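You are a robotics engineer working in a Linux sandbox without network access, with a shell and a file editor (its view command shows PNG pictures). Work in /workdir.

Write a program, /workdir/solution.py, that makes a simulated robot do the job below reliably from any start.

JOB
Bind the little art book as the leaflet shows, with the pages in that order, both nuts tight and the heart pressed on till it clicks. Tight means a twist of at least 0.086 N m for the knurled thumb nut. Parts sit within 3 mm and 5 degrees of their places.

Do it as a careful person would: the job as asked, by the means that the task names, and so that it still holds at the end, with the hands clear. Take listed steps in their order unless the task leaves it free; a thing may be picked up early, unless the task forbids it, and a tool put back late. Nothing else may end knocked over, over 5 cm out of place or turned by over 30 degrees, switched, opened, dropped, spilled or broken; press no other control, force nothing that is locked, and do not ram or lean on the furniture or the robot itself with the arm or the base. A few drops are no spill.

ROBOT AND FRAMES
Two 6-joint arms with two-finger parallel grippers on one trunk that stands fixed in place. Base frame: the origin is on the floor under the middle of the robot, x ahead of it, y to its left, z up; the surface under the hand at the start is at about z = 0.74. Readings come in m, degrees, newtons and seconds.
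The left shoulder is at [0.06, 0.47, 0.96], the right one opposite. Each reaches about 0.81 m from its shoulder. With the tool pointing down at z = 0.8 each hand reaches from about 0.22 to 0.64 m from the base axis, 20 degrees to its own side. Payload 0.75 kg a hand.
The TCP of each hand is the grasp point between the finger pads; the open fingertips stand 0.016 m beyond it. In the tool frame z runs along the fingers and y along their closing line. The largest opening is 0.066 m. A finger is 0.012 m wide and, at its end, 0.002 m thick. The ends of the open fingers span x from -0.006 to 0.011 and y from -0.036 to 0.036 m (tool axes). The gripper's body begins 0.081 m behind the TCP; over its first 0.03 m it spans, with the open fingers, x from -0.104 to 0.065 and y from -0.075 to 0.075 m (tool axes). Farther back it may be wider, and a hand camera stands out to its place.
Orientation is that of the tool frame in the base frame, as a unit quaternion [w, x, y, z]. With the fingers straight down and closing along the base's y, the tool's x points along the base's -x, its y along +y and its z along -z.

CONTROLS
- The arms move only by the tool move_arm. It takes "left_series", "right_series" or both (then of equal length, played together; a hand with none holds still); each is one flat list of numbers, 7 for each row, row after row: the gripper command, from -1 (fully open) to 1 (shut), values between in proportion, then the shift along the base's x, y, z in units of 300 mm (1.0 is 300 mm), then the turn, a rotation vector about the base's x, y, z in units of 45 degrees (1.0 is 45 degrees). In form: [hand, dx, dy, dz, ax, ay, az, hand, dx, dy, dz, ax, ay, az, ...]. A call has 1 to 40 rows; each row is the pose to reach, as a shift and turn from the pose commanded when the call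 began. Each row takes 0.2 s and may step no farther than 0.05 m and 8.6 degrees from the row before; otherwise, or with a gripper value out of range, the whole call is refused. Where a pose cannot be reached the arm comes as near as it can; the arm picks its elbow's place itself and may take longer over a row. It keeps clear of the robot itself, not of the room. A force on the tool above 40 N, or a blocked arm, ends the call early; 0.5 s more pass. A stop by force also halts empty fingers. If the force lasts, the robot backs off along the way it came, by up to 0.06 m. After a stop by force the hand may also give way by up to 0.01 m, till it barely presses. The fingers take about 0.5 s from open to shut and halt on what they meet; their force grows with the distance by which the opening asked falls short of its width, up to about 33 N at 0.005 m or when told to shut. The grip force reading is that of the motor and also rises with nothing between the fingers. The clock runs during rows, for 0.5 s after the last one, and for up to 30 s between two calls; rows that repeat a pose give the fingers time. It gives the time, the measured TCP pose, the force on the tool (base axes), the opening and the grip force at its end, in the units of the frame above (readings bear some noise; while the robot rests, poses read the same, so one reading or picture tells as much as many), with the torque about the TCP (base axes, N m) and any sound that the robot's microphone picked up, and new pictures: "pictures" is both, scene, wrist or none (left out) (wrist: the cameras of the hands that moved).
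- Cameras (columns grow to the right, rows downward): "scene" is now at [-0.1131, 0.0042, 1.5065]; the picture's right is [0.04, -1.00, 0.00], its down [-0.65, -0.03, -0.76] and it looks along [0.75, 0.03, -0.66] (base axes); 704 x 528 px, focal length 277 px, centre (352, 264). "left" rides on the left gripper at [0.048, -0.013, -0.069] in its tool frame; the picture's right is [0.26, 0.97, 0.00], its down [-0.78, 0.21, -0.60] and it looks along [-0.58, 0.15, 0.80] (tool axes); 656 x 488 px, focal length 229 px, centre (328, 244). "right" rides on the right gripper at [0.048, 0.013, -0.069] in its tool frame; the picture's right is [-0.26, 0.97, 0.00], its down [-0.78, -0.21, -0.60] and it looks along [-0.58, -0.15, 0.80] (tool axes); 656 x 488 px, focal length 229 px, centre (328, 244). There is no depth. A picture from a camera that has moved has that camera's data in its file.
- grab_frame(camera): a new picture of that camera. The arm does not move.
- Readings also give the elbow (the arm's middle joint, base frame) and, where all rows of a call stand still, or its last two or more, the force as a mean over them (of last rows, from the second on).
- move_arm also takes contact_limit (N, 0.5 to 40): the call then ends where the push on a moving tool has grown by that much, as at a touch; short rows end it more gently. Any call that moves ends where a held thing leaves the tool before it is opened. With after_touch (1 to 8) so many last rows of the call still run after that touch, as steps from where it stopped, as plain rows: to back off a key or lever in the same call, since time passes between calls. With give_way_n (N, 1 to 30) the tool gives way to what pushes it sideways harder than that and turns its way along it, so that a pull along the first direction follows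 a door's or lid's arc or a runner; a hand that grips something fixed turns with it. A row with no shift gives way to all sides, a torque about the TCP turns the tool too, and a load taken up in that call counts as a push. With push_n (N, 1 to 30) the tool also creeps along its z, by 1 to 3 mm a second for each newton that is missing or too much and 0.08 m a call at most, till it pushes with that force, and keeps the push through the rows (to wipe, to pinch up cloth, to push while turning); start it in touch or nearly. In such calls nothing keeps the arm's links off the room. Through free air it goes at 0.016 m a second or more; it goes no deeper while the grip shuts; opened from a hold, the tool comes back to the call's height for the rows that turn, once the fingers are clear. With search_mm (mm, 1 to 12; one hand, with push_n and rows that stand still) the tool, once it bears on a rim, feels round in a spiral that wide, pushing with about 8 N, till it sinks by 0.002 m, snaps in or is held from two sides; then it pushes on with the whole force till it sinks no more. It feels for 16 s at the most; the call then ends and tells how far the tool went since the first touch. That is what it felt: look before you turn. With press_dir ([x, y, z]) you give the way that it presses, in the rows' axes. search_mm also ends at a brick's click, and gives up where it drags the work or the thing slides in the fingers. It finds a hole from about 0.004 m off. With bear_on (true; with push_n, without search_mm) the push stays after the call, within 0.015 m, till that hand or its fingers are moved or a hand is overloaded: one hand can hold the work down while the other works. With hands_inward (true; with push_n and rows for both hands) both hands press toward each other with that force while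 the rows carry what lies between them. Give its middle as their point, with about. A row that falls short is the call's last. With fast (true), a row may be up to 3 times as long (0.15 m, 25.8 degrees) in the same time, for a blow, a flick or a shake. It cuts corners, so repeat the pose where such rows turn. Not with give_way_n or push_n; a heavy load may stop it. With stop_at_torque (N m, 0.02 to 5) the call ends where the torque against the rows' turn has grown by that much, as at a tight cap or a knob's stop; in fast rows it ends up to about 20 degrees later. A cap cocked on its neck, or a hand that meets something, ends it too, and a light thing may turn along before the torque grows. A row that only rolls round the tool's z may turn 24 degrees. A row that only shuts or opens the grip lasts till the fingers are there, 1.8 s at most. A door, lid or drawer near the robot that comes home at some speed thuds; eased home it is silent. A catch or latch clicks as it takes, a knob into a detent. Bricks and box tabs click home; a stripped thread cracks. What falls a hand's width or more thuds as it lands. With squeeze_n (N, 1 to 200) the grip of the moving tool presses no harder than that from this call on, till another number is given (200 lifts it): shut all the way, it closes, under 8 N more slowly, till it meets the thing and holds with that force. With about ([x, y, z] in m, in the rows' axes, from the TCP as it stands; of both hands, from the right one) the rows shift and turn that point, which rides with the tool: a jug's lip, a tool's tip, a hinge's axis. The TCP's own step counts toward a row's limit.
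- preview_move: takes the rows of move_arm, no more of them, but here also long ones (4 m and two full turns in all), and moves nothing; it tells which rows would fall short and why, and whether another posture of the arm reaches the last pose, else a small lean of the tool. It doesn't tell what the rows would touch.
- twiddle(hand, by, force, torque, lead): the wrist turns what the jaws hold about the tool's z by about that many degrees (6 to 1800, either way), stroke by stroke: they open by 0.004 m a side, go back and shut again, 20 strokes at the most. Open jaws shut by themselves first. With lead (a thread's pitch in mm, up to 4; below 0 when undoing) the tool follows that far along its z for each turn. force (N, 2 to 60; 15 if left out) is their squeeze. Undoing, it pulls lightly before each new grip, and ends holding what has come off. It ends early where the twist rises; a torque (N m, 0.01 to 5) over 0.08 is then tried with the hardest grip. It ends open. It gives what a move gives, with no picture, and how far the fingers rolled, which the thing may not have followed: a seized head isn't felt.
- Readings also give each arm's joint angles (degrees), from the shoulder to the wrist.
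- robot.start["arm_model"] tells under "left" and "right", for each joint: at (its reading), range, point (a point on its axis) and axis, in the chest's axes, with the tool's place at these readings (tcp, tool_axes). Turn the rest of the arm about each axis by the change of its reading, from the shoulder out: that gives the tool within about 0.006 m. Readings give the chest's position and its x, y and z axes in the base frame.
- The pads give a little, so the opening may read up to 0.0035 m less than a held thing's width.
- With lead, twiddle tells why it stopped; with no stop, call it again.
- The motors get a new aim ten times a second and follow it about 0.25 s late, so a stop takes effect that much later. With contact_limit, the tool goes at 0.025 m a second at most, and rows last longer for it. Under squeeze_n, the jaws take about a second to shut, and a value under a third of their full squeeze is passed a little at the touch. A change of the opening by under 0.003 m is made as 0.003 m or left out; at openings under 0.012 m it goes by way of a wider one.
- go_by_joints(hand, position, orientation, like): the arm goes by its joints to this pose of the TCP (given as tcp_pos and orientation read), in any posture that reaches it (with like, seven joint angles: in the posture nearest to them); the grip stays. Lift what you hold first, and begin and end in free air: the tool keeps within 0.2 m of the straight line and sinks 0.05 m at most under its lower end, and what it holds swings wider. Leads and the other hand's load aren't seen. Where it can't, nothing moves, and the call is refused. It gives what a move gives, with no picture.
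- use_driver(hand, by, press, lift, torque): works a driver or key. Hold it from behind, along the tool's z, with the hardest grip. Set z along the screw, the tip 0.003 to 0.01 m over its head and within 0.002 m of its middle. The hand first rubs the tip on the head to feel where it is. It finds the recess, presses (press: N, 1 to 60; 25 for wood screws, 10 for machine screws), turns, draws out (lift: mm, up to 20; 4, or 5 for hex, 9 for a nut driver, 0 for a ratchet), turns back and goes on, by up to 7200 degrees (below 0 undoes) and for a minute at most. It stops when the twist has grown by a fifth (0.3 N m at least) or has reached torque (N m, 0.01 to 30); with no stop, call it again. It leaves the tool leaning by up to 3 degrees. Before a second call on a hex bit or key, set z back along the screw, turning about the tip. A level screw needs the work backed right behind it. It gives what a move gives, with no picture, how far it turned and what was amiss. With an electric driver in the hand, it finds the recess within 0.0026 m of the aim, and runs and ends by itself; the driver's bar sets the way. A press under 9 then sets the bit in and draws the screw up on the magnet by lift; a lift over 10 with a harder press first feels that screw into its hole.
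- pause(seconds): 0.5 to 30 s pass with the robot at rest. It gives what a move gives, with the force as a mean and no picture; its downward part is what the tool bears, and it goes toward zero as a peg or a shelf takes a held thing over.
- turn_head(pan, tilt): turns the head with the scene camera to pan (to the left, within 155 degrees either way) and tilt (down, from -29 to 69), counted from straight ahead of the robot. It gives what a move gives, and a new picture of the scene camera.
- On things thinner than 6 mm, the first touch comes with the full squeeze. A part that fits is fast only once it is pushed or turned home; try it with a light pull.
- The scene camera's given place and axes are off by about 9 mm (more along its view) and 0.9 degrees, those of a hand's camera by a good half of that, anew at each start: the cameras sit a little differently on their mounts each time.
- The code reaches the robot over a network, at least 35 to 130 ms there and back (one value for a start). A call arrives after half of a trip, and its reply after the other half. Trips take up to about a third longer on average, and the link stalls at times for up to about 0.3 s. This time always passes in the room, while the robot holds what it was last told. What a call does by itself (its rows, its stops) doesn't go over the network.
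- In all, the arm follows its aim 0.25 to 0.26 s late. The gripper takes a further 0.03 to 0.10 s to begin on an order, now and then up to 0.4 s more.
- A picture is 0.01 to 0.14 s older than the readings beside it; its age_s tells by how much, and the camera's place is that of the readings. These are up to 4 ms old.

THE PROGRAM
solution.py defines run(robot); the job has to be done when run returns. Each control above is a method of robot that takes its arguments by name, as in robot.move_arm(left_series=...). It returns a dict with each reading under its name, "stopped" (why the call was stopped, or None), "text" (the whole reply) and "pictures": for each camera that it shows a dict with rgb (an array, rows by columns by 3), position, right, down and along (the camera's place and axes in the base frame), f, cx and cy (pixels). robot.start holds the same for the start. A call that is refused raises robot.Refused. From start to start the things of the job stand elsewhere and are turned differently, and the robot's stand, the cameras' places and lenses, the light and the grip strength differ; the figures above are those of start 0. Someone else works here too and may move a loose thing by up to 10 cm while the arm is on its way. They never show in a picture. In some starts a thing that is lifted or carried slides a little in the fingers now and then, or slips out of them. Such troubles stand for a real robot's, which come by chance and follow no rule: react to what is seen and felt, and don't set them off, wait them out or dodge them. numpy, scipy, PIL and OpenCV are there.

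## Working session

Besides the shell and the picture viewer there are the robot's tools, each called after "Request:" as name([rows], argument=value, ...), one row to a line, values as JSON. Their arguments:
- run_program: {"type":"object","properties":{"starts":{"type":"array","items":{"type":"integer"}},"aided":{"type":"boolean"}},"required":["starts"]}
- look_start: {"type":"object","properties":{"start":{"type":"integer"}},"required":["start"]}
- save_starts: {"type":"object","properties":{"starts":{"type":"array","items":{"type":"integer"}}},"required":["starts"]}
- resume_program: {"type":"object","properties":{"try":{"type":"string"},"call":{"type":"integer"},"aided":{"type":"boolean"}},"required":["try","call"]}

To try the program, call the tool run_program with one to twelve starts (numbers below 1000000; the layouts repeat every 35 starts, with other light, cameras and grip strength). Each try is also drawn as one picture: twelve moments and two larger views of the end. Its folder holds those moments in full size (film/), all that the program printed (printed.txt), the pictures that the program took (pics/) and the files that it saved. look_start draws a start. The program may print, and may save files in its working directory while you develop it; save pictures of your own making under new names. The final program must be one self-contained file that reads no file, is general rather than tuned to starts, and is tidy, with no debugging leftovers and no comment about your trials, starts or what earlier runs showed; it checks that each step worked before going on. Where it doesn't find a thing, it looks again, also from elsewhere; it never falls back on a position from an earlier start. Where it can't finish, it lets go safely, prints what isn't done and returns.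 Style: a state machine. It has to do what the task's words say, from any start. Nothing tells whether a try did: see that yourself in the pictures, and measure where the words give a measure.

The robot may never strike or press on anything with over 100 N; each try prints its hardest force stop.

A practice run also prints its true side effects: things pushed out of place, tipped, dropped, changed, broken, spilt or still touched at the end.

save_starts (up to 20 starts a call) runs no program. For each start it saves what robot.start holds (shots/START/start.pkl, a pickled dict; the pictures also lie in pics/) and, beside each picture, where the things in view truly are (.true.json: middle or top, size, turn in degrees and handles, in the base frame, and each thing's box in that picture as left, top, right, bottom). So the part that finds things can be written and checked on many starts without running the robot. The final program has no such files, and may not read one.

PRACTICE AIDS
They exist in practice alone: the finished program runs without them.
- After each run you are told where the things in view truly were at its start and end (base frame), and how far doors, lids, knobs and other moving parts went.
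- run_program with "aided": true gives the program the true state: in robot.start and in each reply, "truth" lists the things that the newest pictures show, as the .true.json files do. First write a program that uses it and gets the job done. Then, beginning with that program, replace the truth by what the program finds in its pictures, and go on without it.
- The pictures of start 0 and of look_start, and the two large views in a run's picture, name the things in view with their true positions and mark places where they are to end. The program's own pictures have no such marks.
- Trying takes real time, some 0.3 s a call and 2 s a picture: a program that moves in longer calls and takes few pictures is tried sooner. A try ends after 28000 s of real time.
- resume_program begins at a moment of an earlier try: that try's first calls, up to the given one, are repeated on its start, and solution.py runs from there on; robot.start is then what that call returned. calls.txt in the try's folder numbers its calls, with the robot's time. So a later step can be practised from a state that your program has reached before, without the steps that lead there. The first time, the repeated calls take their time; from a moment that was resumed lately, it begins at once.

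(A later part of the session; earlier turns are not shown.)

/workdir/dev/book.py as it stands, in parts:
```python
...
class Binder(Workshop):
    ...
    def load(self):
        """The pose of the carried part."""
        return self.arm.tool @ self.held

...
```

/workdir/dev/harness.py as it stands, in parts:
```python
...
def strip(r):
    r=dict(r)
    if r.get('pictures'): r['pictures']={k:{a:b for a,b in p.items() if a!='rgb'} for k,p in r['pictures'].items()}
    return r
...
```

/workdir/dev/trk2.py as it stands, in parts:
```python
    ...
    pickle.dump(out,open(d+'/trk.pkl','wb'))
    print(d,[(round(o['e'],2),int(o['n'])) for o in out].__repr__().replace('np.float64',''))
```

```bash
cd /workdir; cat > dev/x6.py <<'E'
import pickle,sys,glob,numpy as np,re
for d in sorted(glob.glob(f'/workdir/runs/{sys.argv[1]}_start*')):
    L=pickle.load(open(d+'/rec.pkl','rb')); marks=[(int(l.split()[1]),l.split()[2]) for l in open(d+'/notes.txt') if l.startswith('@')]
    T=[n for n,s in marks if s=='TIGHTEN']
    if not T: continue
    print(d[-11:],'last tighten',T[-1],[m for m in marks if m[0]>T[-1] and m[1] in('LOCATE','PRESS','CHECK','DONE')][:5]); last=None
    for i in range(T[-1]+15,len(L)):
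        t=L[i][2].get('truth',[]); b=[x for x in t if 'back' in x['name']] or [x for x in t if 'front' in x['name']]
        a=[round((b[0]['yaw']-x['yaw'])%360) for x in t if b and 'nut' in x['name']]
        if a and a!=last: print(f'{i}:{a}',end=' '); last=a
    print()
E
python3 dev/x6.py 048 | cut -c1-420
```

```text
048_start35 last tighten 1894 [(1930, 'LOCATE'), (1952, 'PRESS'), (1974, 'CHECK'), (1981, 'DONE')]
1909:[6, 355] 1917:[7, 356] 1918:[6, 355] 1922:[7, 356] 1923:[6, 355] 1924:[7, 355] 1925:[7, 356] 1926:[6, 355] 1927:[7, 355] 1928:[7, 356] 1930:[7, 355] 1967:[6, 355] 
048_start38 last tighten 1668 [(1721, 'LOCATE'), (1748, 'PRESS'), (1781, 'CHECK'), (1788, 'DONE')]
1683:[227] 1687:[227, 240] 1693:[227] 1708:[226] 1709:[227] 1718:[226] 1721:[227] 1724:[227, 239] 
048_start40 last tighten 2136 [(2184, 'LOCATE'), (2205, 'PRESS'), (2231, 'CHECK'), (2251, 'CHECK'), (2257, 'DONE')]
2151:[141, 116] 2169:[140, 116] 2170:[132, 115] 2171:[129, 115] 2172:[129, 114] 2173:[128, 114] 2174:[130, 114] 2175:[132, 114] 2176:[135, 114] 2177:[138, 115] 2178:[140, 114] 2179:[143, 114] 2180:[146, 115] 2181:[146, 114] 2182:[145, 114] 2184:[144, 114] 2194:[114] 2207:[144] 2226:[145] 2235:[145, 114] 2248:[144, 113] 
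048_start42 last tighten 1741 [(1776, 'LOCATE'), (1797, 'PRESS'), (1814, 'CHECK'), (1821, 'DONE')]
1756:[350, 6] 1765:[351, 7] 1766:[350, 8] 1767:[350, 10] 1770:[351, 10] 1776:[351, 7] 1779:[350, 6] 1784:[351, 7] 1799:[350, 7] 1813:[351, 7] 1814:[351, 8] 
048_start44 last tighten 1680 [(1715, 'LOCATE'), (1737, 'PRESS'), (1773, 'CHECK'), (1794, 'LOCATE'), (1889, 'DONE')]
1695:[62, 90] 1702:[63, 91] 1705:[64, 91] 1706:[63, 90] 1709:[64, 91] 1710:[63, 90] 1712:[64, 91] 1713:[63, 90] 1715:[64, 91] 1718:[63, 90] 1739:[63, 91] 1767:[63, 90] 1771:[62, 90] 1788:[62] 1797:[62, 90] 1814:[62] 
048_start46 last tighten 2219 [(2266, 'LOCATE'), (2294, 'PRESS'), (2313, 'CHECK'), (2319, 'DONE')]
2234:[251, 74] 2254:[251, 75] 2256:[252, 76] 2258:[251, 76] 2264:[251, 75] 2308:[250, 75] 2316:[75] 2318:[250, 75] 
048_start47 last tighten 1790 [(1840, 'LOCATE'), (1862, 'PRESS'), (1879, 'CHECK'), (1885, 'DONE')]
1805:[12, 65] 1827:[12, 66] 1830:[12, 68] 1831:[12, 67] 1835:[12, 68] 1836:[12, 67] 1864:[12] 1870:[11] 1882:[11, 66] 
048_start50 last tighten 1856 [(1904, 'LOCATE'), (1926, 'PRESS'), (1943, 'CHECK'), (1949, 'DONE')]
1871:[146, 52] 1891:[145, 52] 1894:[145, 53] 1896:[146, 53] 1897:[146, 54] 1898:[145, 53] 1899:[146, 53] 1900:[145, 53] 1903:[146, 53] 1904:[145, 53] 1928:[146, 54] 1942:[145, 53] 
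048_start51 last tighten 1836 [(1871, 'LOCATE'), (1892, 'PRESS'), (1914, 'CHECK'), (1921, 'DONE')]
1851:[31, 107] 1863:[32, 107] 1864:[33, 107] 1865:[33, 106] 1866:[33, 107] 1868:[34, 107] 1869:[33, 107] 1874:[32, 106] 1895:[31, 105] 
048_start54 last tighten 1678 [(1713, 'LOCATE'), (1735, 'PRESS'), (1752, 'CHECK'), (1758, 'DONE')]
1693:[10, 321] 1700:[10, 322] 1701:[10, 321] 1703:[11, 321] 1704:[12, 322] 1706:[11, 321] 1708:[12, 322] 1710:[11, 321] 
```

```bash
cd /workdir; cat > dev/x7.py <<'E'
import glob,re,sys,numpy as np
rows=[]
for d in sorted(glob.glob('/workdir/runs/04[568]_start*')):
    nuts=[]; strokes=[]; firm={}
    for l in open(d+'/notes.txt'):
        s=l.strip()
        if s.startswith('gripped ['): stroke=[]; g=[int(x) for x in re.findall(r"'t', (\d+)",s)]; strokes.append((g,stroke))
        if s.startswith('twist'):
            w=s.split(); stroke.append((int(w[1]),float(w[2]),[int(x) for x in re.findall(r"'t', (\d+)",s)]))
        if s.startswith('test '): stroke.append(float(s.split()[3]))
    for g,st in strokes:
        base=st.pop() if st and isinstance(st[-1],float) else np.nan
        if len(st)<6 or st[1][0]-st[0][0]>5 or not g or any(len(x[2])!=len(g) for x in st): continue
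        A=np.unwrap(np.array([g]+[x[2] for x in st]),period=360,axis=0); j=np.argmax(np.ptp(A,axis=0)); A=A[:,j]-A[0,j]
        rows.append((A[-1]-A[-4],A[-1],d[-11:],[x[1] for x in st],base))
run=[r for r in rows if r[0]>=5]; stop=[r for r in rows if r[0]<=2]
print('running'); [print(r[:3],' '.join(f'{t:.2f}'[1:] for t in r[3]),r[4]) for r in run]
print('between'); [print(r[:3],' '.join(f'{t:.2f}'[1:] for t in r[3]),r[4]) for r in rows if 2<r[0]<5]
print('stop',len(stop)); stop.sort(key=lambda r:np.mean(r[3][-4:])); [print(r[:3],' '.join(f'{t:.2f}'[1:] for t in r[3]),r[4]) for r in stop[:14]]
print(np.percentile([np.mean(r[3][-4:]) for r in stop],[5,25,50,75,95]))
E
python3 dev/x7.py | sed 's/np.float64//g'
```

```text
running
(np.int64(8), np.int64(34), '/046_start1') .16 .18 .07 .14 .07 .15 .11 .18 .13 .10 .13 .19 .18 .21 nan
(np.int64(7), np.int64(33), '046_start12') .16 .15 .12 .17 .16 .20 .21 .22 .19 .20 .23 .25 .26 .23 nan
(np.int64(10), np.int64(40), '046_start12') .11 .16 .17 .16 .16 .22 .19 .21 .21 .22 .22 .25 .28 .21 nan
(np.int64(8), np.int64(30), '046_start12') .09 .16 .13 .22 .19 .24 .20 .25 .26 .30 .28 nan
(np.int64(8), np.int64(38), '046_start12') .09 .20 .12 .11 .18 .16 .20 .12 .18 .21 .20 .23 .18 .26 nan
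(np.int64(9), np.int64(34), '046_start12') .12 .09 .15 .19 .26 .20 .21 .23 .24 .26 .29 .31 nan
(np.int64(9), np.int64(34), '/046_start2') .15 .24 .31 .28 .25 .08 .11 .11 .15 .10 .13 .15 .22 .20 nan
(np.int64(6), np.int64(17), '048_start40') .17 .23 .31 .23 .28 .27 .33 .48 0.04
(np.int64(10), np.int64(24), '048_start44') .14 .13 .15 .15 .20 .17 .20 .19 0.08
(np.int64(9), np.int64(19), '048_start46') .04 .14 .12 .10 .16 .15 .19 .13 0.1
(np.int64(6), np.int64(8), '048_start46') .08 .15 .16 .18 .14 .14 .11 .31 0.09
(np.int64(9), np.int64(22), '048_start47') .13 .15 .15 .16 .19 .15 .22 .15 0.08
(np.int64(8), np.int64(22), '048_start47') .09 .12 .13 .13 .14 .20 .15 .19 0.07
(np.int64(9), np.int64(23), '048_start47') .08 .10 .08 .11 .12 .06 .13 .13 0.04
(np.int64(7), np.int64(10), '048_start51') .09 .15 .20 .25 .25 .21 .12 .07 0.12
between
(np.int64(3), np.int64(17), '/046_start6') .10 .13 .17 .17 .17 .20 .44 .39 nan
(np.int64(3), np.int64(16), '048_start40') .22 .32 .33 .38 .38 .34 .51 .48 0.04
(np.int64(4), np.int64(17), '048_start42') .21 .21 .16 .20 .20 .21 .30 .37 0.11
(np.int64(4), np.int64(5), '048_start51') .22 .15 .13 .12 .15 .10 .25 .31 0.1
(np.int64(4), np.int64(5), '048_start51') .07 .08 .26 .30 .12 .05 .32 .38 0.07
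stop 117
(np.int64(0), np.int64(1), '/046_start5') .25 .29 .24 .21 .25 .17 .25 .25 .24 .23 .16 .21 .22 .28 nan
(np.int64(0), np.int64(2), '/046_start5') .12 .23 .24 .21 .18 .16 .20 .18 .20 .22 .24 .23 .24 .24 nan
(np.int64(0), np.int64(2), '/046_start5') .25 .20 .26 .27 .17 .22 .23 .29 .19 .25 .24 .21 .24 .30 nan
(np.int64(0), np.int64(2), '/046_start5') .14 .30 .33 .19 .25 .25 nan
(np.int64(-1), np.int64(4), '046_start15') .10 .12 .17 .29 .18 .27 .27 .31 nan
(np.int64(-1), np.int64(-1), '048_start35') .26 .30 .35 .36 .29 .28 .24 .23 0.07
(np.int64(0), np.int64(14), '048_start38') .06 .05 .09 .08 .09 .32 .33 .31 0.08
(np.int64(2), np.int64(17), '048_start50') .08 .07 .15 .11 .14 .28 .31 .32 0.08
(np.int64(1), np.int64(1), '046_start18') .13 .20 .22 .30 .22 .26 .31 nan
(np.int64(-1), np.int64(12), '046_start15') .09 .16 .16 .20 .21 .19 .30 .28 .34 nan
(np.int64(0), np.int64(2), '/046_start5') .22 .24 .23 .22 .26 .14 .24 .21 .20 .31 .27 .26 .27 nan
(np.int64(-1), np.int64(2), '/046_start4') .12 .32 .28 .27 .25 .32 nan
(np.int64(1), np.int64(0), '/046_start5') .26 .26 .25 .24 .21 .24 .23 .28 .30 .31 nan
(np.int64(1), np.int64(1), '048_start35') .25 .27 .35 .34 .33 .25 .27 .27 0.07
[0.262  0.3    0.3275 0.365  0.395 ]
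```

```bash
cd /workdir; ls; wc -l src/*.py
```

```text
dev
old
pics
runs
shots
solution.py
src
start0
   431 src/a_core.py
   146 src/b_parts.py
   344 src/c_vision.py
    45 src/d_room.py
   317 src/e_work.py
   262 src/f_plan.py
   705 src/g_job.py
  2250 total
```

```bash
cd /workdir; cat src/g_job.py
```

```text
# ---------------------------------------------------------------------------------------------
# The job
# ---------------------------------------------------------------------------------------------

class State(Enum):
    SURVEY = auto()
    PLAN = auto()
    LOOK = auto()
    SEARCH = auto()
    LOCATE = auto()
    DRAG = auto()
    PICK = auto()
    SET_DOWN = auto()
    THREAD = auto()
    SEAT = auto()
    SCREW = auto()
    TIGHTEN = auto()
    PRESS = auto()
    CHECK = auto()
    RECOVER = auto()
    FINISH = auto()
    DONE = auto()


RELEASE_HEIGHT = 3 * MM
PATIENCE = 90  # steps without a part being added to the book
# How far a held part may slide (mm) and swivel (degrees), along and about the tool's axes.
PLAY = {PAGE: (3, 0.25, 3, 0.6, 3, 0.6), NUT: (1.5, 0.25, 0.5, 0.05, 0.05, 0.05), HEART: (2, 0.25, 1, 0.6, 1.2, 3.5)}
# Where a nut is tried on its post (mm, along the tool's x and y); the first is surely beside the hole.
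PROBES = ((0, 5), (0, 0), (2.2, 0), (-1.6, 0), (4.4, 0), (3.3, 2), (3.3, -2), (1.1, 2), (1.1, -2), (6.6, 0), (5.5, 2),
          (5.5, -2))
# A nut runs free for about six turns and is seated after seven; it takes more where the thread catches late.
FREE_RUN, MOST_TURNS = 2260 * DEG, 3600 * DEG
TIGHT = 0.1  # N m: the twist that is asked for, with a margin
PROOFS = 3  # tests in a row that a nut has to withstand; a single one may come from the fingertips' friction


class Binder(Workshop):
    """The states of the job; each does one step, checks it, and names the next state."""

    def __init__(self, robot):
        super().__init__(robot)
        self.part = self.move = self.failed = self.trouble = self.doubted = None
        self.steps = self.setbacks = self.helps = self.record = 0
        self.slack = []  # the nuts that are on, but not known to be tight
        self.proofs = {}  # for those that resist, how many tests in a row they have withstood
        self.twists = {nut: [] for nut in self.nuts}
        self.turned = dict.fromkeys(self.nuts, 0.0)
        self.complaints, self.clues = [], []

    def step(self, state):
        self.steps += 1
        if len(self.seats) > self.record:
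            self.record, self.steps = len(self.seats), 0
        if self.steps > PATIENCE and not self.carried or self.steps > PATIENCE + 10:
            state = State.FINISH
        try:
            return getattr(self, "do_" + state.name.lower())()
        except (Setback, self.robot.Refused, ValueError) as setback:
            log("SETBACK", state.name, repr(setback), "" if isinstance(setback, Setback) else __import__("traceback").format_exc())  #DEV
            self.setbacks += 1
            self.failed = self.failed if state is State.RECOVER else state
            return State.RECOVER

    # Finding and planning

    def do_survey(self):
        self.survey()
        log("lost", [part.name for part in self.parts if part.lost])  #DEV
        return State.PLAN if self.back.lost else State.LOCATE

    def next_parts(self):
        """The parts of which one has to be moved next, and the places that it may go to."""
        step = gap(self.back.pose, self.site)
        if np.linalg.norm(step[:3]) > 10 * MM or np.linalg.norm(step[3:]) > 10 * DEG:
            return [self.back], [self.site]
        order = [*itertools.chain(*(([page], self.spacers) for page in self.pages)), [self.front], self.nuts, self.nuts,
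                 [self.heart]]
        parts = [part for part in order[len(self.seats) - 1] if part not in self.seats]
        shape, seat = parts[0].shape, self.stack_top @ shift(z=parts[0].shape.thickness)
        if shape is NUT:
            return parts, [seat @ shift(*self.free_post) @ turn("z", yaw * DEG) for yaw in range(0, 360, 15)]
        if shape is HEART:
            return parts, [self.stack_top @ HEART_SEAT]
        return parts, [seat @ level(0, 0, RELEASE_HEIGHT, k * np.pi) for k in range(shape.symmetry)]

    @property
    def free_post(self):
        seats = [self.seats[nut][0, 3] for nut in self.nuts if nut in self.seats]
        return POSTS[1] if seats and seats[0] < 0 else POSTS[0]

    def do_plan(self):
        self.setbacks = self.helps = 0
        for part in self.parts:
            if part.pose is None or part is self.top and part.lost:
                return self.miss(part)
        if self.slack:
            self.part = self.slack[0]
            return State.TIGHTEN
        if not self.loose:
            return State.FINISH
        if self.loose == [self.heart] and self.clicked:
            return State.CHECK
        if self.site is None:
            self.site = choose_site(self)
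            log("site", apply(self.site, BACK_COVER.middle) * 1000)  #DEV
        for part in (*self.nuts, self.heart) if len(self.seats) < 3 and self.steps < PATIENCE / 2 else ():
            if (planner := Planner(self, part)).awkward() and (move := planner.aside([])):
                return self.adopt(move)
        parts, places = self.next_parts()
        planners = [Planner(self, part) for part in parts if not part.lost]
        if not planners:
            return self.miss(parts[0])
        planners.sort(key=lambda planner: planner.starts[0][0] if planner.starts else np.inf)
        ways = Planner.direct, Planner.by_stop, Planner.by_drag, Planner.by_clearing
        for means, planner in itertools.product(ways, planners):
            if move := means(planner, places):
                return self.adopt(move)
        if self.doubted is not parts[0]:
            self.doubted = parts[0]
            return self.miss(parts[0])
        self.complaints.append(f"No hand can take the {parts[0].name} where it lies.")
        return State.FINISH

    def adopt(self, move):
        self.move, self.part = move, move.part
        log("PLAN", self.part.name, move.arm.side, move.way.name, self.part.middle * 1000, move.target[:3, 3] * 1000, move.cost)  #DEV
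        return State.LOOK

    def miss(self, part, views=()):
        """Note that a part is not where some pictures should show it, so that it is searched for."""
        self.part, self.clues, part.lost = part, list(views), True
        self.trouble = self.mat[:3, 3] if part.pose is None else part.middle
        return State.SEARCH

    def do_look(self):
        part, expected = self.part, self.part.pose
        self.take(self.move.arm)
        views = self.close_views(part.middle, expected @ self.move.hold.tool)
        pose = examine(views, part, expected)
        if pose is None:
            return self.miss(part, views)
        self.settle(part, pose)
        step = gap(expected, part.pose)
        log("  seen", step[:3] * 1000, step[3:] / DEG)  #DEV
        if np.linalg.norm(step[:3]) > 5 * MM or np.linalg.norm(step[3:]) > 10 * DEG:
            return State.PLAN
        return State.DRAG if self.move.way is Way.DRAG else State.PICK

    def do_search(self):
        """Look round the place of some trouble, ever wider while the part in work is not found."""
        part, views, self.clues = self.part, self.clues, []
        for inner, outer in (0.0, 0.12), (0.12, 0.25), (0.25, 0.9):
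            views += self.look_round(self.trouble, inner, outer)
            self.review(part, views, self.trouble, outer)
            log("  searched", outer, len(views), [part.name for part in self.parts if part.lost])  #DEV
            if part.lost:
                continue
            if self.over_post(part):
                self.mount(part)
                part.on_posts = True
            return State.SEAT if self.over_posts(part) else State.LOCATE
        self.complaints.append(f"The {part.name} cannot be found.")
        return State.FINISH

    def over_posts(self, part):
        """Whether a loose board lies with its holes at the posts."""
        return part.shape in BOARDS and part not in self.seats and distance(part.pose, self.back.pose) < 8 * MM

    def over_post(self, part):
        """Whether a loose nut stands with its hole at the free post."""
        return (part.shape is NUT and part not in self.seats and self.top is self.front
                and distance(part.pose, self.back.pose @ shift(*self.free_post)) < 3 * MM)

    def book_views(self, point):
        tool = self.back.pose @ pointing((1 + self.arm.sign) * np.pi / 2, -20 * DEG)
        return self.close_views(point, tool)

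    def do_locate(self):
        top = self.top
        if top.pose is None:
            return self.miss(top)
        self.take(self.best_arm(top.middle))
        views = self.book_views(top.middle)
        for guess in self.top_guesses():
            if (pose := examine(views, top, guess)) is not None:
                log("  located", gap(top.pose, pose)[:3] * 1000, gap(top.pose, pose)[3:] / DEG)  #DEV
                self.settle(top, pose)
                return State.PLAN
        return self.miss(top, views)

    # Moving parts

    def reach_round(self, tool, opening, depth):
        """Come down to a pose with the fingers open; the last stretch, of that depth, is straight."""
        arm = self.arm
        arm.set_opening(opening)
        self.travel(arm.drawn_in(shift(z=depth + 30 * MM) @ tool))
        if arm.home_in(shift(z=depth) @ tool, np.eye(4), 1.2 * MM, tries=4) > 2.5 * MM:
            raise Setback("the hand does not come to rest over the " + self.part.name)
        short = arm.sink(arm.tool[2, 3] - tool[2, 3])
        if distance(arm.tool, tool) > 2.5 * MM and short < 1.5 * MM:
            arm.creep(gap(arm.tool, tool)[:3] * [1, 1, 0])
        return short

    def take_hold(self):
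        part, arm, hold = self.part, self.arm, self.move.hold
        short = self.reach_round(part.pose @ hold.tool, hold.opening, hold.depth + 2 * MM)
        log("  sunk", short * 1000, gap(arm.tool, part.pose @ hold.tool)[:3] * 1000)  #DEV
        if short > min(hold.depth - 1.2 * MM, 3 * MM):
            raise Setback("the fingers do not get round the " + part.name)
        if hold.width:
            arm.ease()
            arm.squeeze(15 if part.shape in BOARDS else 30)
            log("  gripped", arm.opening * 1000, arm.reply[arm.side + "_gripper_force"])  #DEV
            if not arm.grips(hold.width):
                raise Setback("the fingers have not closed on the " + part.name)

    def do_drag(self):
        part, arm, pinched = self.part, self.arm, self.move.hold.width > 0
        self.take_hold()
        way = gap(part.pose, self.move.target)[:3] * [1, 1, 0]
        part.pose, end = shift(*way) @ part.pose, shift(*way) @ arm.tool
        if pinched:
            arm.glide(end, speed=0.04)
            arm.release()
        else:
            arm.glide(shift(*way / np.linalg.norm(way) * RAKE_GAP) @ end, end, speed=0.04)
        arm.rise(30 * MM)
        return State.PLAN

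    def do_pick(self):
        part, arm, hold = self.part, self.arm, self.move.hold
        self.take_hold()
        held = inverse(arm.tool) @ part.pose
        self.carried, self.held = part, shift(y=(inverse(hold.tool) - held)[1, 3]) @ held
        self.setbacks, part.on_posts = 0, False
        arm.rise(30 * MM)
        log("  lifted", arm.opening * 1000)  #DEV
        if not arm.grips(hold.width):
            raise Setback("the " + part.name + " has stayed behind")
        return self.delivery()

    def delivery(self):
        """The state that brings the carried part to its target."""
        if self.move.way is Way.SET_DOWN or self.part is self.back:
            return State.SET_DOWN
        return {NUT: State.SCREW, HEART: State.PRESS}.get(self.part.shape, State.THREAD)

    def in_hand(self):
        """Measure how the carried part sits in the fingers. The pads centre it between them, so it
        can only slide and swivel in their plane. Returns the picture, with the part masked."""
        part, hold, view = self.carried, self.move.hold, self.snap()
        tool = view.camera @ inverse(self.arm.camera_in_tool())
        play = np.multiply(PLAY.get(part.shape, PLAY[PAGE]), [MM] * 3 + [DEG] * 3)
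        free = play > [0.3 * MM] * 3 + [1 * DEG] * 3
        held = nudge(gap(np.eye(4), self.held @ hold.tool) * free) @ inverse(hold.tool)
        pose, count, share = fit([view], part, tool @ held, play, (20, 12, 6, 3, 2), axes=inverse(held))
        log("  in hand", count, share, gap(np.eye(4), inverse(tool) @ pose @ hold.tool) / ([MM] * 3 + [DEG] * 3))  #DEV
        seen = count >= 8 and share > (0.25 if part.shape in BOARDS else 0.4)
        if not self.arm.grips(hold.width) or not seen and part.shape is not NUT:
            raise Setback("the " + part.name + " does not show in the hand")
        self.held = inverse(tool) @ pose if seen else held
        view.hide(apply(inverse(view.camera) @ tool @ self.held, part.corners()), 3)
        return view

    @property
    def load(self):
        """The pose of the carried part."""
        return self.arm.tool @ self.held

    def lower(self, z, stride=5 * MM):
        """Lower the carried part to a height. Returns by how much it has stayed above."""
        return self.arm.sink(self.load[2, 3] - z, stride)

    def let_go(self, pose):
        arm = self.arm
        arm.ease()
        arm.release()
        self.carried.pose, self.carried = pose, None
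        arm.rise(self.clear_height())

    def clear_height(self):
        """How far the hand has to rise to be clear of what it has been working on."""
        near = self.back.pose is not None and distance(self.arm.tool, self.back.pose) < 0.1
        return np.clip(near * (self.tips[2, 3] + 35 * MM - self.arm.tool[2, 3]) if near else 0, 30 * MM, 0.1)

    def do_set_down(self):
        part, arm, target = self.part, self.arm, self.move.target
        self.travel(arm.drawn_in(shift(z=35 * MM) @ target @ inverse(self.held)))
        if part is not self.back:
            with contextlib.suppress(Setback):
                self.in_hand()
        arm.home_in(shift(z=4 * MM) @ target, self.held, 2 * MM, tries=2)
        short = self.lower(target[2, 3] - 0.5 * MM)
        overhang = part.lowest(self.load) - apply(arm.tool, hand_points(arm.opening))[:, 2].min()
        log("  set down", short * 1000, overhang * 1000)  #DEV
        if short > 4 * MM + max(0.0, overhang):
            raise Setback("something lies under the " + part.name)
        self.let_go(level(*target[:2, 3], part.lowest(target) + part.shape.thickness, yaw_of(target)))
        if self.setbacks:
            return State.SEARCH
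        return State.LOCATE if part is self.back else State.PLAN

    # Boards

    def find_posts(self, view, posts=POSTS):
        """Refine the book's place by the tips of its posts. Returns their frame, or None if one does not show."""
        spread = np.array([0.7 * MM, 0.7 * MM, 0.5 * MM, 1e-4, 1e-4, 0.8 * DEG])
        tips, _, _ = fit([view], Part("posts", Pins(posts), ()), self.tips, spread, (4, 3, 2))
        shares = [fit([view], Part("post", Pins([post]), ()), tips, spread / 100, (2,))[2] for post in posts]
        log("  posts", np.array(shares), gap(self.tips, tips)[:3] * 1000, gap(self.tips, tips)[5] / DEG)  #DEV
< truncated lines 313-396 >
... self.place_book(self.load @ inverse(over))
        self.let_go(self.stack_top @ over)
        return State.SEAT

    def on_posts(self, views, seat):
        """Find the board in work on the posts, on its seat or caught above it; None if it is not there."""
        fits = [fit(views, self.part, shift(z=rise) @ seat, ANYHOW, (12, 8, 4, 2, 2))
                for rise in np.arange(0, self.tips[2, 3] - seat[2, 3] + 5 * MM, 8 * MM)]
        pose, count, share = max(fits, key=lambda found: found[1])
        log("  seated", count, share, gap(seat, pose)[:3] * 1000, gap(seat, pose)[3:] / DEG)  #DEV
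        there = count >= 25 and share > 0.45 and distance(pose, seat) < 8 * MM and abs(gap(seat, pose)[5]) < 8 * DEG
        return pose if there else None

    def do_seat(self):
        """Check that a board has gone all the way down the posts, and help it if it has not."""
        part, over = self.part, self.facing(self.part.pose)
        seat = self.stack_top @ over

        def down(pose):
            return (apply(pose, POSTS)[:, 2] - seat[2, 3]).max() < 2.2 * MM

        self.take(self.arm or self.best_arm(part.middle)).set_opening(FULL_OPENING)
        views = [self.snap()]
        pose = self.on_posts(views, seat)
        if pose is None or not down(pose):
            views = self.book_views(apply(seat, part.shape.middle))
            pose = self.on_posts(views, seat)
        if pose is None:
            self.helps += 1
            return self.miss(part, views) if self.helps < 3 else State.LOCATE
        if down(pose):
            self.place_book(pose @ inverse(over))
            self.bind(part, over)
            self.find_posts(views[-1])
            return State.PLAN
        part.pose, part.lost, part.on_posts = pose, False, True
        self.helps += 1
        if self.helps > 2:
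            return State.PLAN
        arm = self.touch(pose[:3, 3])
        for _ in range(2):
            arm.sink(arm.tool[2, 3] - seat[2, 3] - FINGERTIP[2] + 2 * MM)
            arm.wiggle(7 * DEG)
        arm.ease()
        arm.rise(self.clear_height())
        return State.SEAT

    def touch(self, point):
        """Bring the shut fingertips down on a point of the book. Returns the arm."""
        arm = self.take(self.best_arm(point))
        tool = turn("z", yaw_of(self.back.pose)) @ pointing((1 + arm.sign) * np.pi / 2)
        tool = shift(*point - tool[:3, :3] @ FINGERTIP) @ tool
        self.reach_round(tool, 0.0, 3 * MM)
        return arm

    # Nuts

    def feel_for_tip(self, goal):
        """Touch the post with the nut, here and there round a goal, till it sinks over the tip."""
        arm, axes = self.arm, goal @ inverse(self.held)
        for k, (x, y) in enumerate(PROBES):
            arm.home_in(shift(*axes[:2, :2] @ [x * MM, y * MM], 3 * MM) @ goal, self.held, 0.6 * MM, tries=3)
            self.lower(goal[2, 3] - 6 * MM, 1.5 * MM)
            drop = gap(self.load, goal)[2]
            log("  probe", x, y, axes[:3, :3].T @ gap(goal, self.load)[:3] * 1000, arm.preload * 1000, arm.force)  #DEV
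            if drop > 4.2 * MM:
                raise Setback("the nut has missed the post")
            if k and drop > 1.2 * MM:
                return
            goal = shift(z=-max(drop, 0) if k else -drop) @ goal
            arm.rise(8 * MM)
        raise Setback("the nut does not go over the post")

    def mount(self, nut):
        """Note that a nut is on the free post. Working on it may shake the other one loose."""
        self.slack, self.carried = [nut, *(other for other in self.nuts if other in self.seats)], None
        self.proofs, self.twists[nut] = {other: 0 for other in self.slack[1:]}, []
        self.bind(nut, shift(*self.free_post) @ shift(z=NUT.thickness + 4 * MM))

    def do_screw(self):
        """Set a nut on its post and give it its first turn."""
        part, arm, post = self.part, self.arm, self.free_post
        seat = shift(*post) @ shift(z=NUT.thickness)
        over = inverse(self.tips) @ arm.wound_back(self.tips @ seat @ inverse(self.held)) @ self.held
        self.beside_posts(self.tips @ over, post[None])
        self.feel_for_tip(self.aim_at_posts(self.in_hand(), post[None]) @ over)
        self.mount(part)
        self.turned[part] = 0.0
        self.light_stroke()
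        log("  started", gap(self.tips @ over, self.load)[:3] * 1000)  #DEV
        arm.release()
        arm.rise(30 * MM)
        return State.PLAN

    def find_nut(self):
        """Find the nut in work on its post. Returns the point of the cover under it, or None if it has come off."""
        part = self.part
        views = self.close_views(part.middle, self.arm.wound_back(part.pose @ holds(NUT)[0].tool))
        self.find_book(views)
        pose, count, share = fit(views, part, part.pose, np.array([0.7 * MM, 0.7 * MM, 2 * MM, 1e-4, 1e-4, 1e-4]), (6, 4, 2, 2))
        log("  nut", count, share, (inverse(self.front.pose) @ pose)[:3, 3] * 1000, round(self.turned[part] / DEG))  #DEV
        if count < 12 or share < 0.4 or distance(pose, part.pose) > 2.5 * MM or min(marks_seen(views, part, pose)) < 1:
            pose = part.pose if part.on_posts else None
        return None if pose is None else np.r_[pose[:2, 3], self.front.pose[2, 3]]

    def do_tighten(self):
        """One stroke of the wrist: light while the nut runs free, firm near its seat, a test once it resists."""
        part = self.part
        arm = self.take(self.best_arm(part.middle))
        foot = self.find_nut()
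        if foot is None:
            self.slack.remove(part)
            del self.seats[part]
            return self.miss(part)
        tool = arm.wound_back(shift(*foot) @ shift(z=FINGERTIP[2] + 1.5 * MM) @ pointing(0))
        self.dev_watch()  #DEV
        if part in self.proofs:
            # Closing along the spine, with the pads centred, the fingertips cannot catch on the cover's edge.
            roll = (yaw_of(tool) - yaw_of(self.back.pose) - 110 * DEG) % np.pi
            self.grip_nut(tool @ turn("z", roll) @ shift(-FINGERTIP[0]))
            self.test_stroke()
        elif self.turned[part] + 2 * ROLL_RANGE > FREE_RUN:
            self.grip_nut(tool)
            self.firm_stroke()
        else:
            self.grip_nut(shift(z=4 * MM) @ tool)
            self.light_stroke()
        arm.release()
        arm.bear_down(0)
        self.dev_nut("released")  #DEV
        arm.rise(30 * MM)
        self.seats[part][2, 3] = self.seats[self.front][2, 3] + NUT.thickness + 4 * MM * max(0, 1 - self.turned[part] / FREE_RUN)
        if part in self.slack and self.turned[part] > MOST_TURNS:
            self.slack.remove(part)
            self.complaints.append("A nut is down, but has not been felt to be tight.")
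        self.steps -= 2
        return State.PLAN if self.slack else State.LOCATE

    def grip_nut(self, tool):
        hold, self.part.on_posts = holds(NUT)[0], False
        self.reach_round(tool, hold.opening, 4 * MM)
        self.arm.squeeze(200)
        if not self.arm.grips(hold.width):
            raise Setback("the nut is not between the fingers")
        self.part.on_posts = True
        self.dev_nut("gripped")  #DEV

    def light_stroke(self):
        """Turn the nut as far as the wrist goes, following it down its thread."""
        arm, before = self.arm, self.arm.roll_left
        arm.roll(before, 12 * DEG, push_n=6, stop_at_torque=0.08)
        self.turned[self.part] += before - arm.roll_left
        arm.take_aim()

    def twist_on(self, angle):
        """Turn the gripped nut a little further. Returns the twist that it takes."""
        arm = self.arm
        arm.roll(angle, 5 * DEG)
        self.turned[self.part] += angle
        self.dev_nut("twist", round(self.turned[self.part] / DEG), arm.twist, arm.force, arm.opening * 1000, arm.tool[:3, 3] * 1000)  #DEV
        return arm.twist

    def resisted(self, twists):
        """Whether some twists exceed, by what is asked for, the friction that was felt while the nut ran."""
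        return np.mean(twists) > np.mean(sorted(self.twists[self.part])[:4]) + TIGHT

    def firm_stroke(self):
        """Press the stack together with the fingertips and turn on, till the nut resists or the pads slip round it."""
        arm, twists = self.arm, self.twists[self.part]
        arm.bear_down(22, 1.5 * MM)
        opening, first = arm.opening, len(twists)
        while arm.roll_left > 15 * DEG:
            arm.bear_down(22)
            twists.append(self.twist_on(15 * DEG))
            if len(twists) > first + 1 and self.resisted(np.subtract(twists[-2:], 0.05)) or arm.opening < opening - 0.7 * MM:
                self.proofs[self.part] = 0
                return

    def test_stroke(self):
        """Turn on by small steps. A tight nut resists from the start; friction builds up only slowly.
        The two nuts are tested in turns, since work on one may ease the other."""
        arm, part = self.arm, self.part
        arm.bear_down(26, 1.5 * MM)
        arm.bear_down(26)
        twists = [self.twist_on(3 * DEG) for _ in range(8)]
        log("  test", np.mean(twists[1:4]), np.mean(twists[4:]), np.mean(sorted(self.twists[part])[:4]))  #DEV
        if self.resisted(twists[1:4]) and self.resisted(twists[4:]):
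            self.proofs[part] += 1
            self.slack.remove(part)
            if self.proofs[part] < PROOFS and all(nut in self.seats for nut in self.nuts):
                self.slack.append(part)
        else:
            del self.proofs[part]

    def dev_watch(self):  #DEV
        if "truth" not in self.robot.start or self.turned[self.part] + 2 * ROLL_RANGE < FREE_RUN:  #DEV
            return  #DEV
        self.robot.turn_head(pan=150, tilt=0)  #DEV
        self.robot.grab_frame(camera=[a.side for a in self.arms if a is not self.arm][0])  #DEV
        for yaw, lean in (0, -10), (0, 10), (90, 0), (-90, 0), (40, 0), (-40, 0):  #DEV
            self.look_at(self.front.middle, yaw * DEG, lean * DEG, 0.11)  #DEV
            names = [x["name"] for x in self.robot.grab_frame(camera=self.arm.side)["truth"]]  #DEV
            if all(any(word in name for name in names) for word in ("nut", "back")):  #DEV
                return  #DEV

    def dev_nut(self, *tag):  #DEV
        t = self.arm.reply.get("truth", [])  #DEV
        back = [x for x in t if "back" in x["name"]] or [x for x in t if "front" in x["name"]]  #DEV
        nuts = [(x["name"][-1], round((back[0]["yaw"] - x["yaw"]) % 360)) for x in t if back and "nut" in x["name"] and x["centre"][2] > 0.79]  #DEV
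        log("  ", *tag, nuts, [x["name"][:1] + str(x["yaw"]) for x in back])  #DEV

    # The heart

    @property
    def clicked(self):
        return any(arm.clicked for arm in self.arms)

    def push_till_click(self, forces):
        """Push ever harder till the heart clicks, then take the hand off it."""
        arm = self.arm
        for force in forces:
            if not arm.clicked:
                arm.bear_down(force)
                log("  push", force, arm.force, arm.tool[:3, 3] * 1000)  #DEV
        arm.bear_down(0)
        arm.release()
        arm.rise(self.clear_height())

    def do_press(self):
        """Set the heart on its stud and push it home, as hard as the grip on it allows."""
        arm = self.arm
        self.travel(shift(z=35 * MM) @ self.front.pose @ HEART_SEAT @ inverse(self.held))
        self.find_book([self.in_hand()])
        seat, arm.clicked = self.front.pose @ HEART_SEAT, False
        arm.home_in(shift(z=STUD[2] + 2 * MM) @ seat, self.held, 0.6 * MM)
        self.heart.pose, self.carried = seat, None
        arm.sink(self.load[2, 3] - seat[2, 3], 2 * MM)
        log("  heart", (inverse(seat) @ self.load)[:3, 3] * 1000, gap(seat, self.load)[3:] / DEG)  #DEV
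        self.push_till_click((12, 18, 24))
        return State.CHECK

    def do_check(self):
        """See that the heart sits as it should. If it has not clicked, press on its top, or else take it off again."""
        part = self.part = self.heart
        self.take(self.arm or self.best_arm(self.front.middle))
        views = self.book_views(apply(self.front.pose, STUD))
        self.find_book(views)
        seat = self.front.pose @ HEART_SEAT
        pose, count, share = fit(views, part, seat, np.array([5 * MM, 5 * MM, 2 * MM, 0.02, 0.02, 0.2]), (12, 8, 4, 2, 2))
        log("  check", self.clicked, count, share, (inverse(seat) @ pose)[:3, 3] * 1000, gap(seat, pose)[3:] / DEG)  #DEV
        if count < 15 or share < 0.4:
            for arm in self.arms:
                arm.clicked = False
            return self.miss(part, views)
        part.pose, in_place = pose, distance(pose, seat) < 3 * MM
        if self.clicked:
            self.bind(part, HEART_SEAT)
            if not in_place or abs(gap(seat, pose)[5]) > 5 * DEG:
                self.complaints.append("The heart sits askew.")
        elif in_place and not self.helps:
            self.helps += 1
            self.touch(apply(pose, HEART.middle))
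            self.push_till_click((15, 22, 29, 36))
            return State.CHECK
        return State.PLAN

    # Trouble and the end

    def do_recover(self):
        """With the part still in hand: try again, then put it back, then lay it down on the spot.
        With an empty hand: get clear and look at what has happened."""
        if self.failed is State.SURVEY:
            return State.SURVEY
        arm, part = self.take(self.arm or self.arms[0]), self.carried
        if self.setbacks == 1 or part is None:
            self.trouble = arm.tool[:3, 3]
        if part and arm.grips(self.move.hold.width):
            if self.setbacks <= 3:
                arm.rise(self.clear_height())
                if self.setbacks == 3:
                    self.move = replace(self.move, target=part.pose, way=Way.SET_DOWN)
                return self.delivery()
            self.lower(TABLE_TOP + part.shape.thickness)
        if part:
            part.pose = level(*self.load[:2, 3], MAT_TOP + part.shape.thickness, yaw_of(self.load))
            self.carried, part.lost, self.trouble = None, True, part.middle
        if arm.grip == 1:
            arm.release()
        arm.rise(self.clear_height())
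        if self.part is None:
            return State.PLAN
        return State.SEAT if self.part.pose is not None and self.over_posts(self.part) else State.SEARCH

    def do_finish(self):
        with contextlib.suppress(Setback, self.robot.Refused):
            if self.carried:
                self.lower(TABLE_TOP + self.carried.shape.thickness)
                self.let_go(self.load)
            if self.arm:
                self.take(self.arm)
                self.park()
        left = [part.name for part in self.loose] + ["tightening of a nut"] * bool(self.slack)
        print(*self.complaints, "Not done: " + ", ".join(left) + "." if left else "The book is bound.")
        return State.DONE


def run(robot):
    binder, state = Binder(robot), State.SURVEY
    while state is not State.DONE:
        state = binder.step(state)
```

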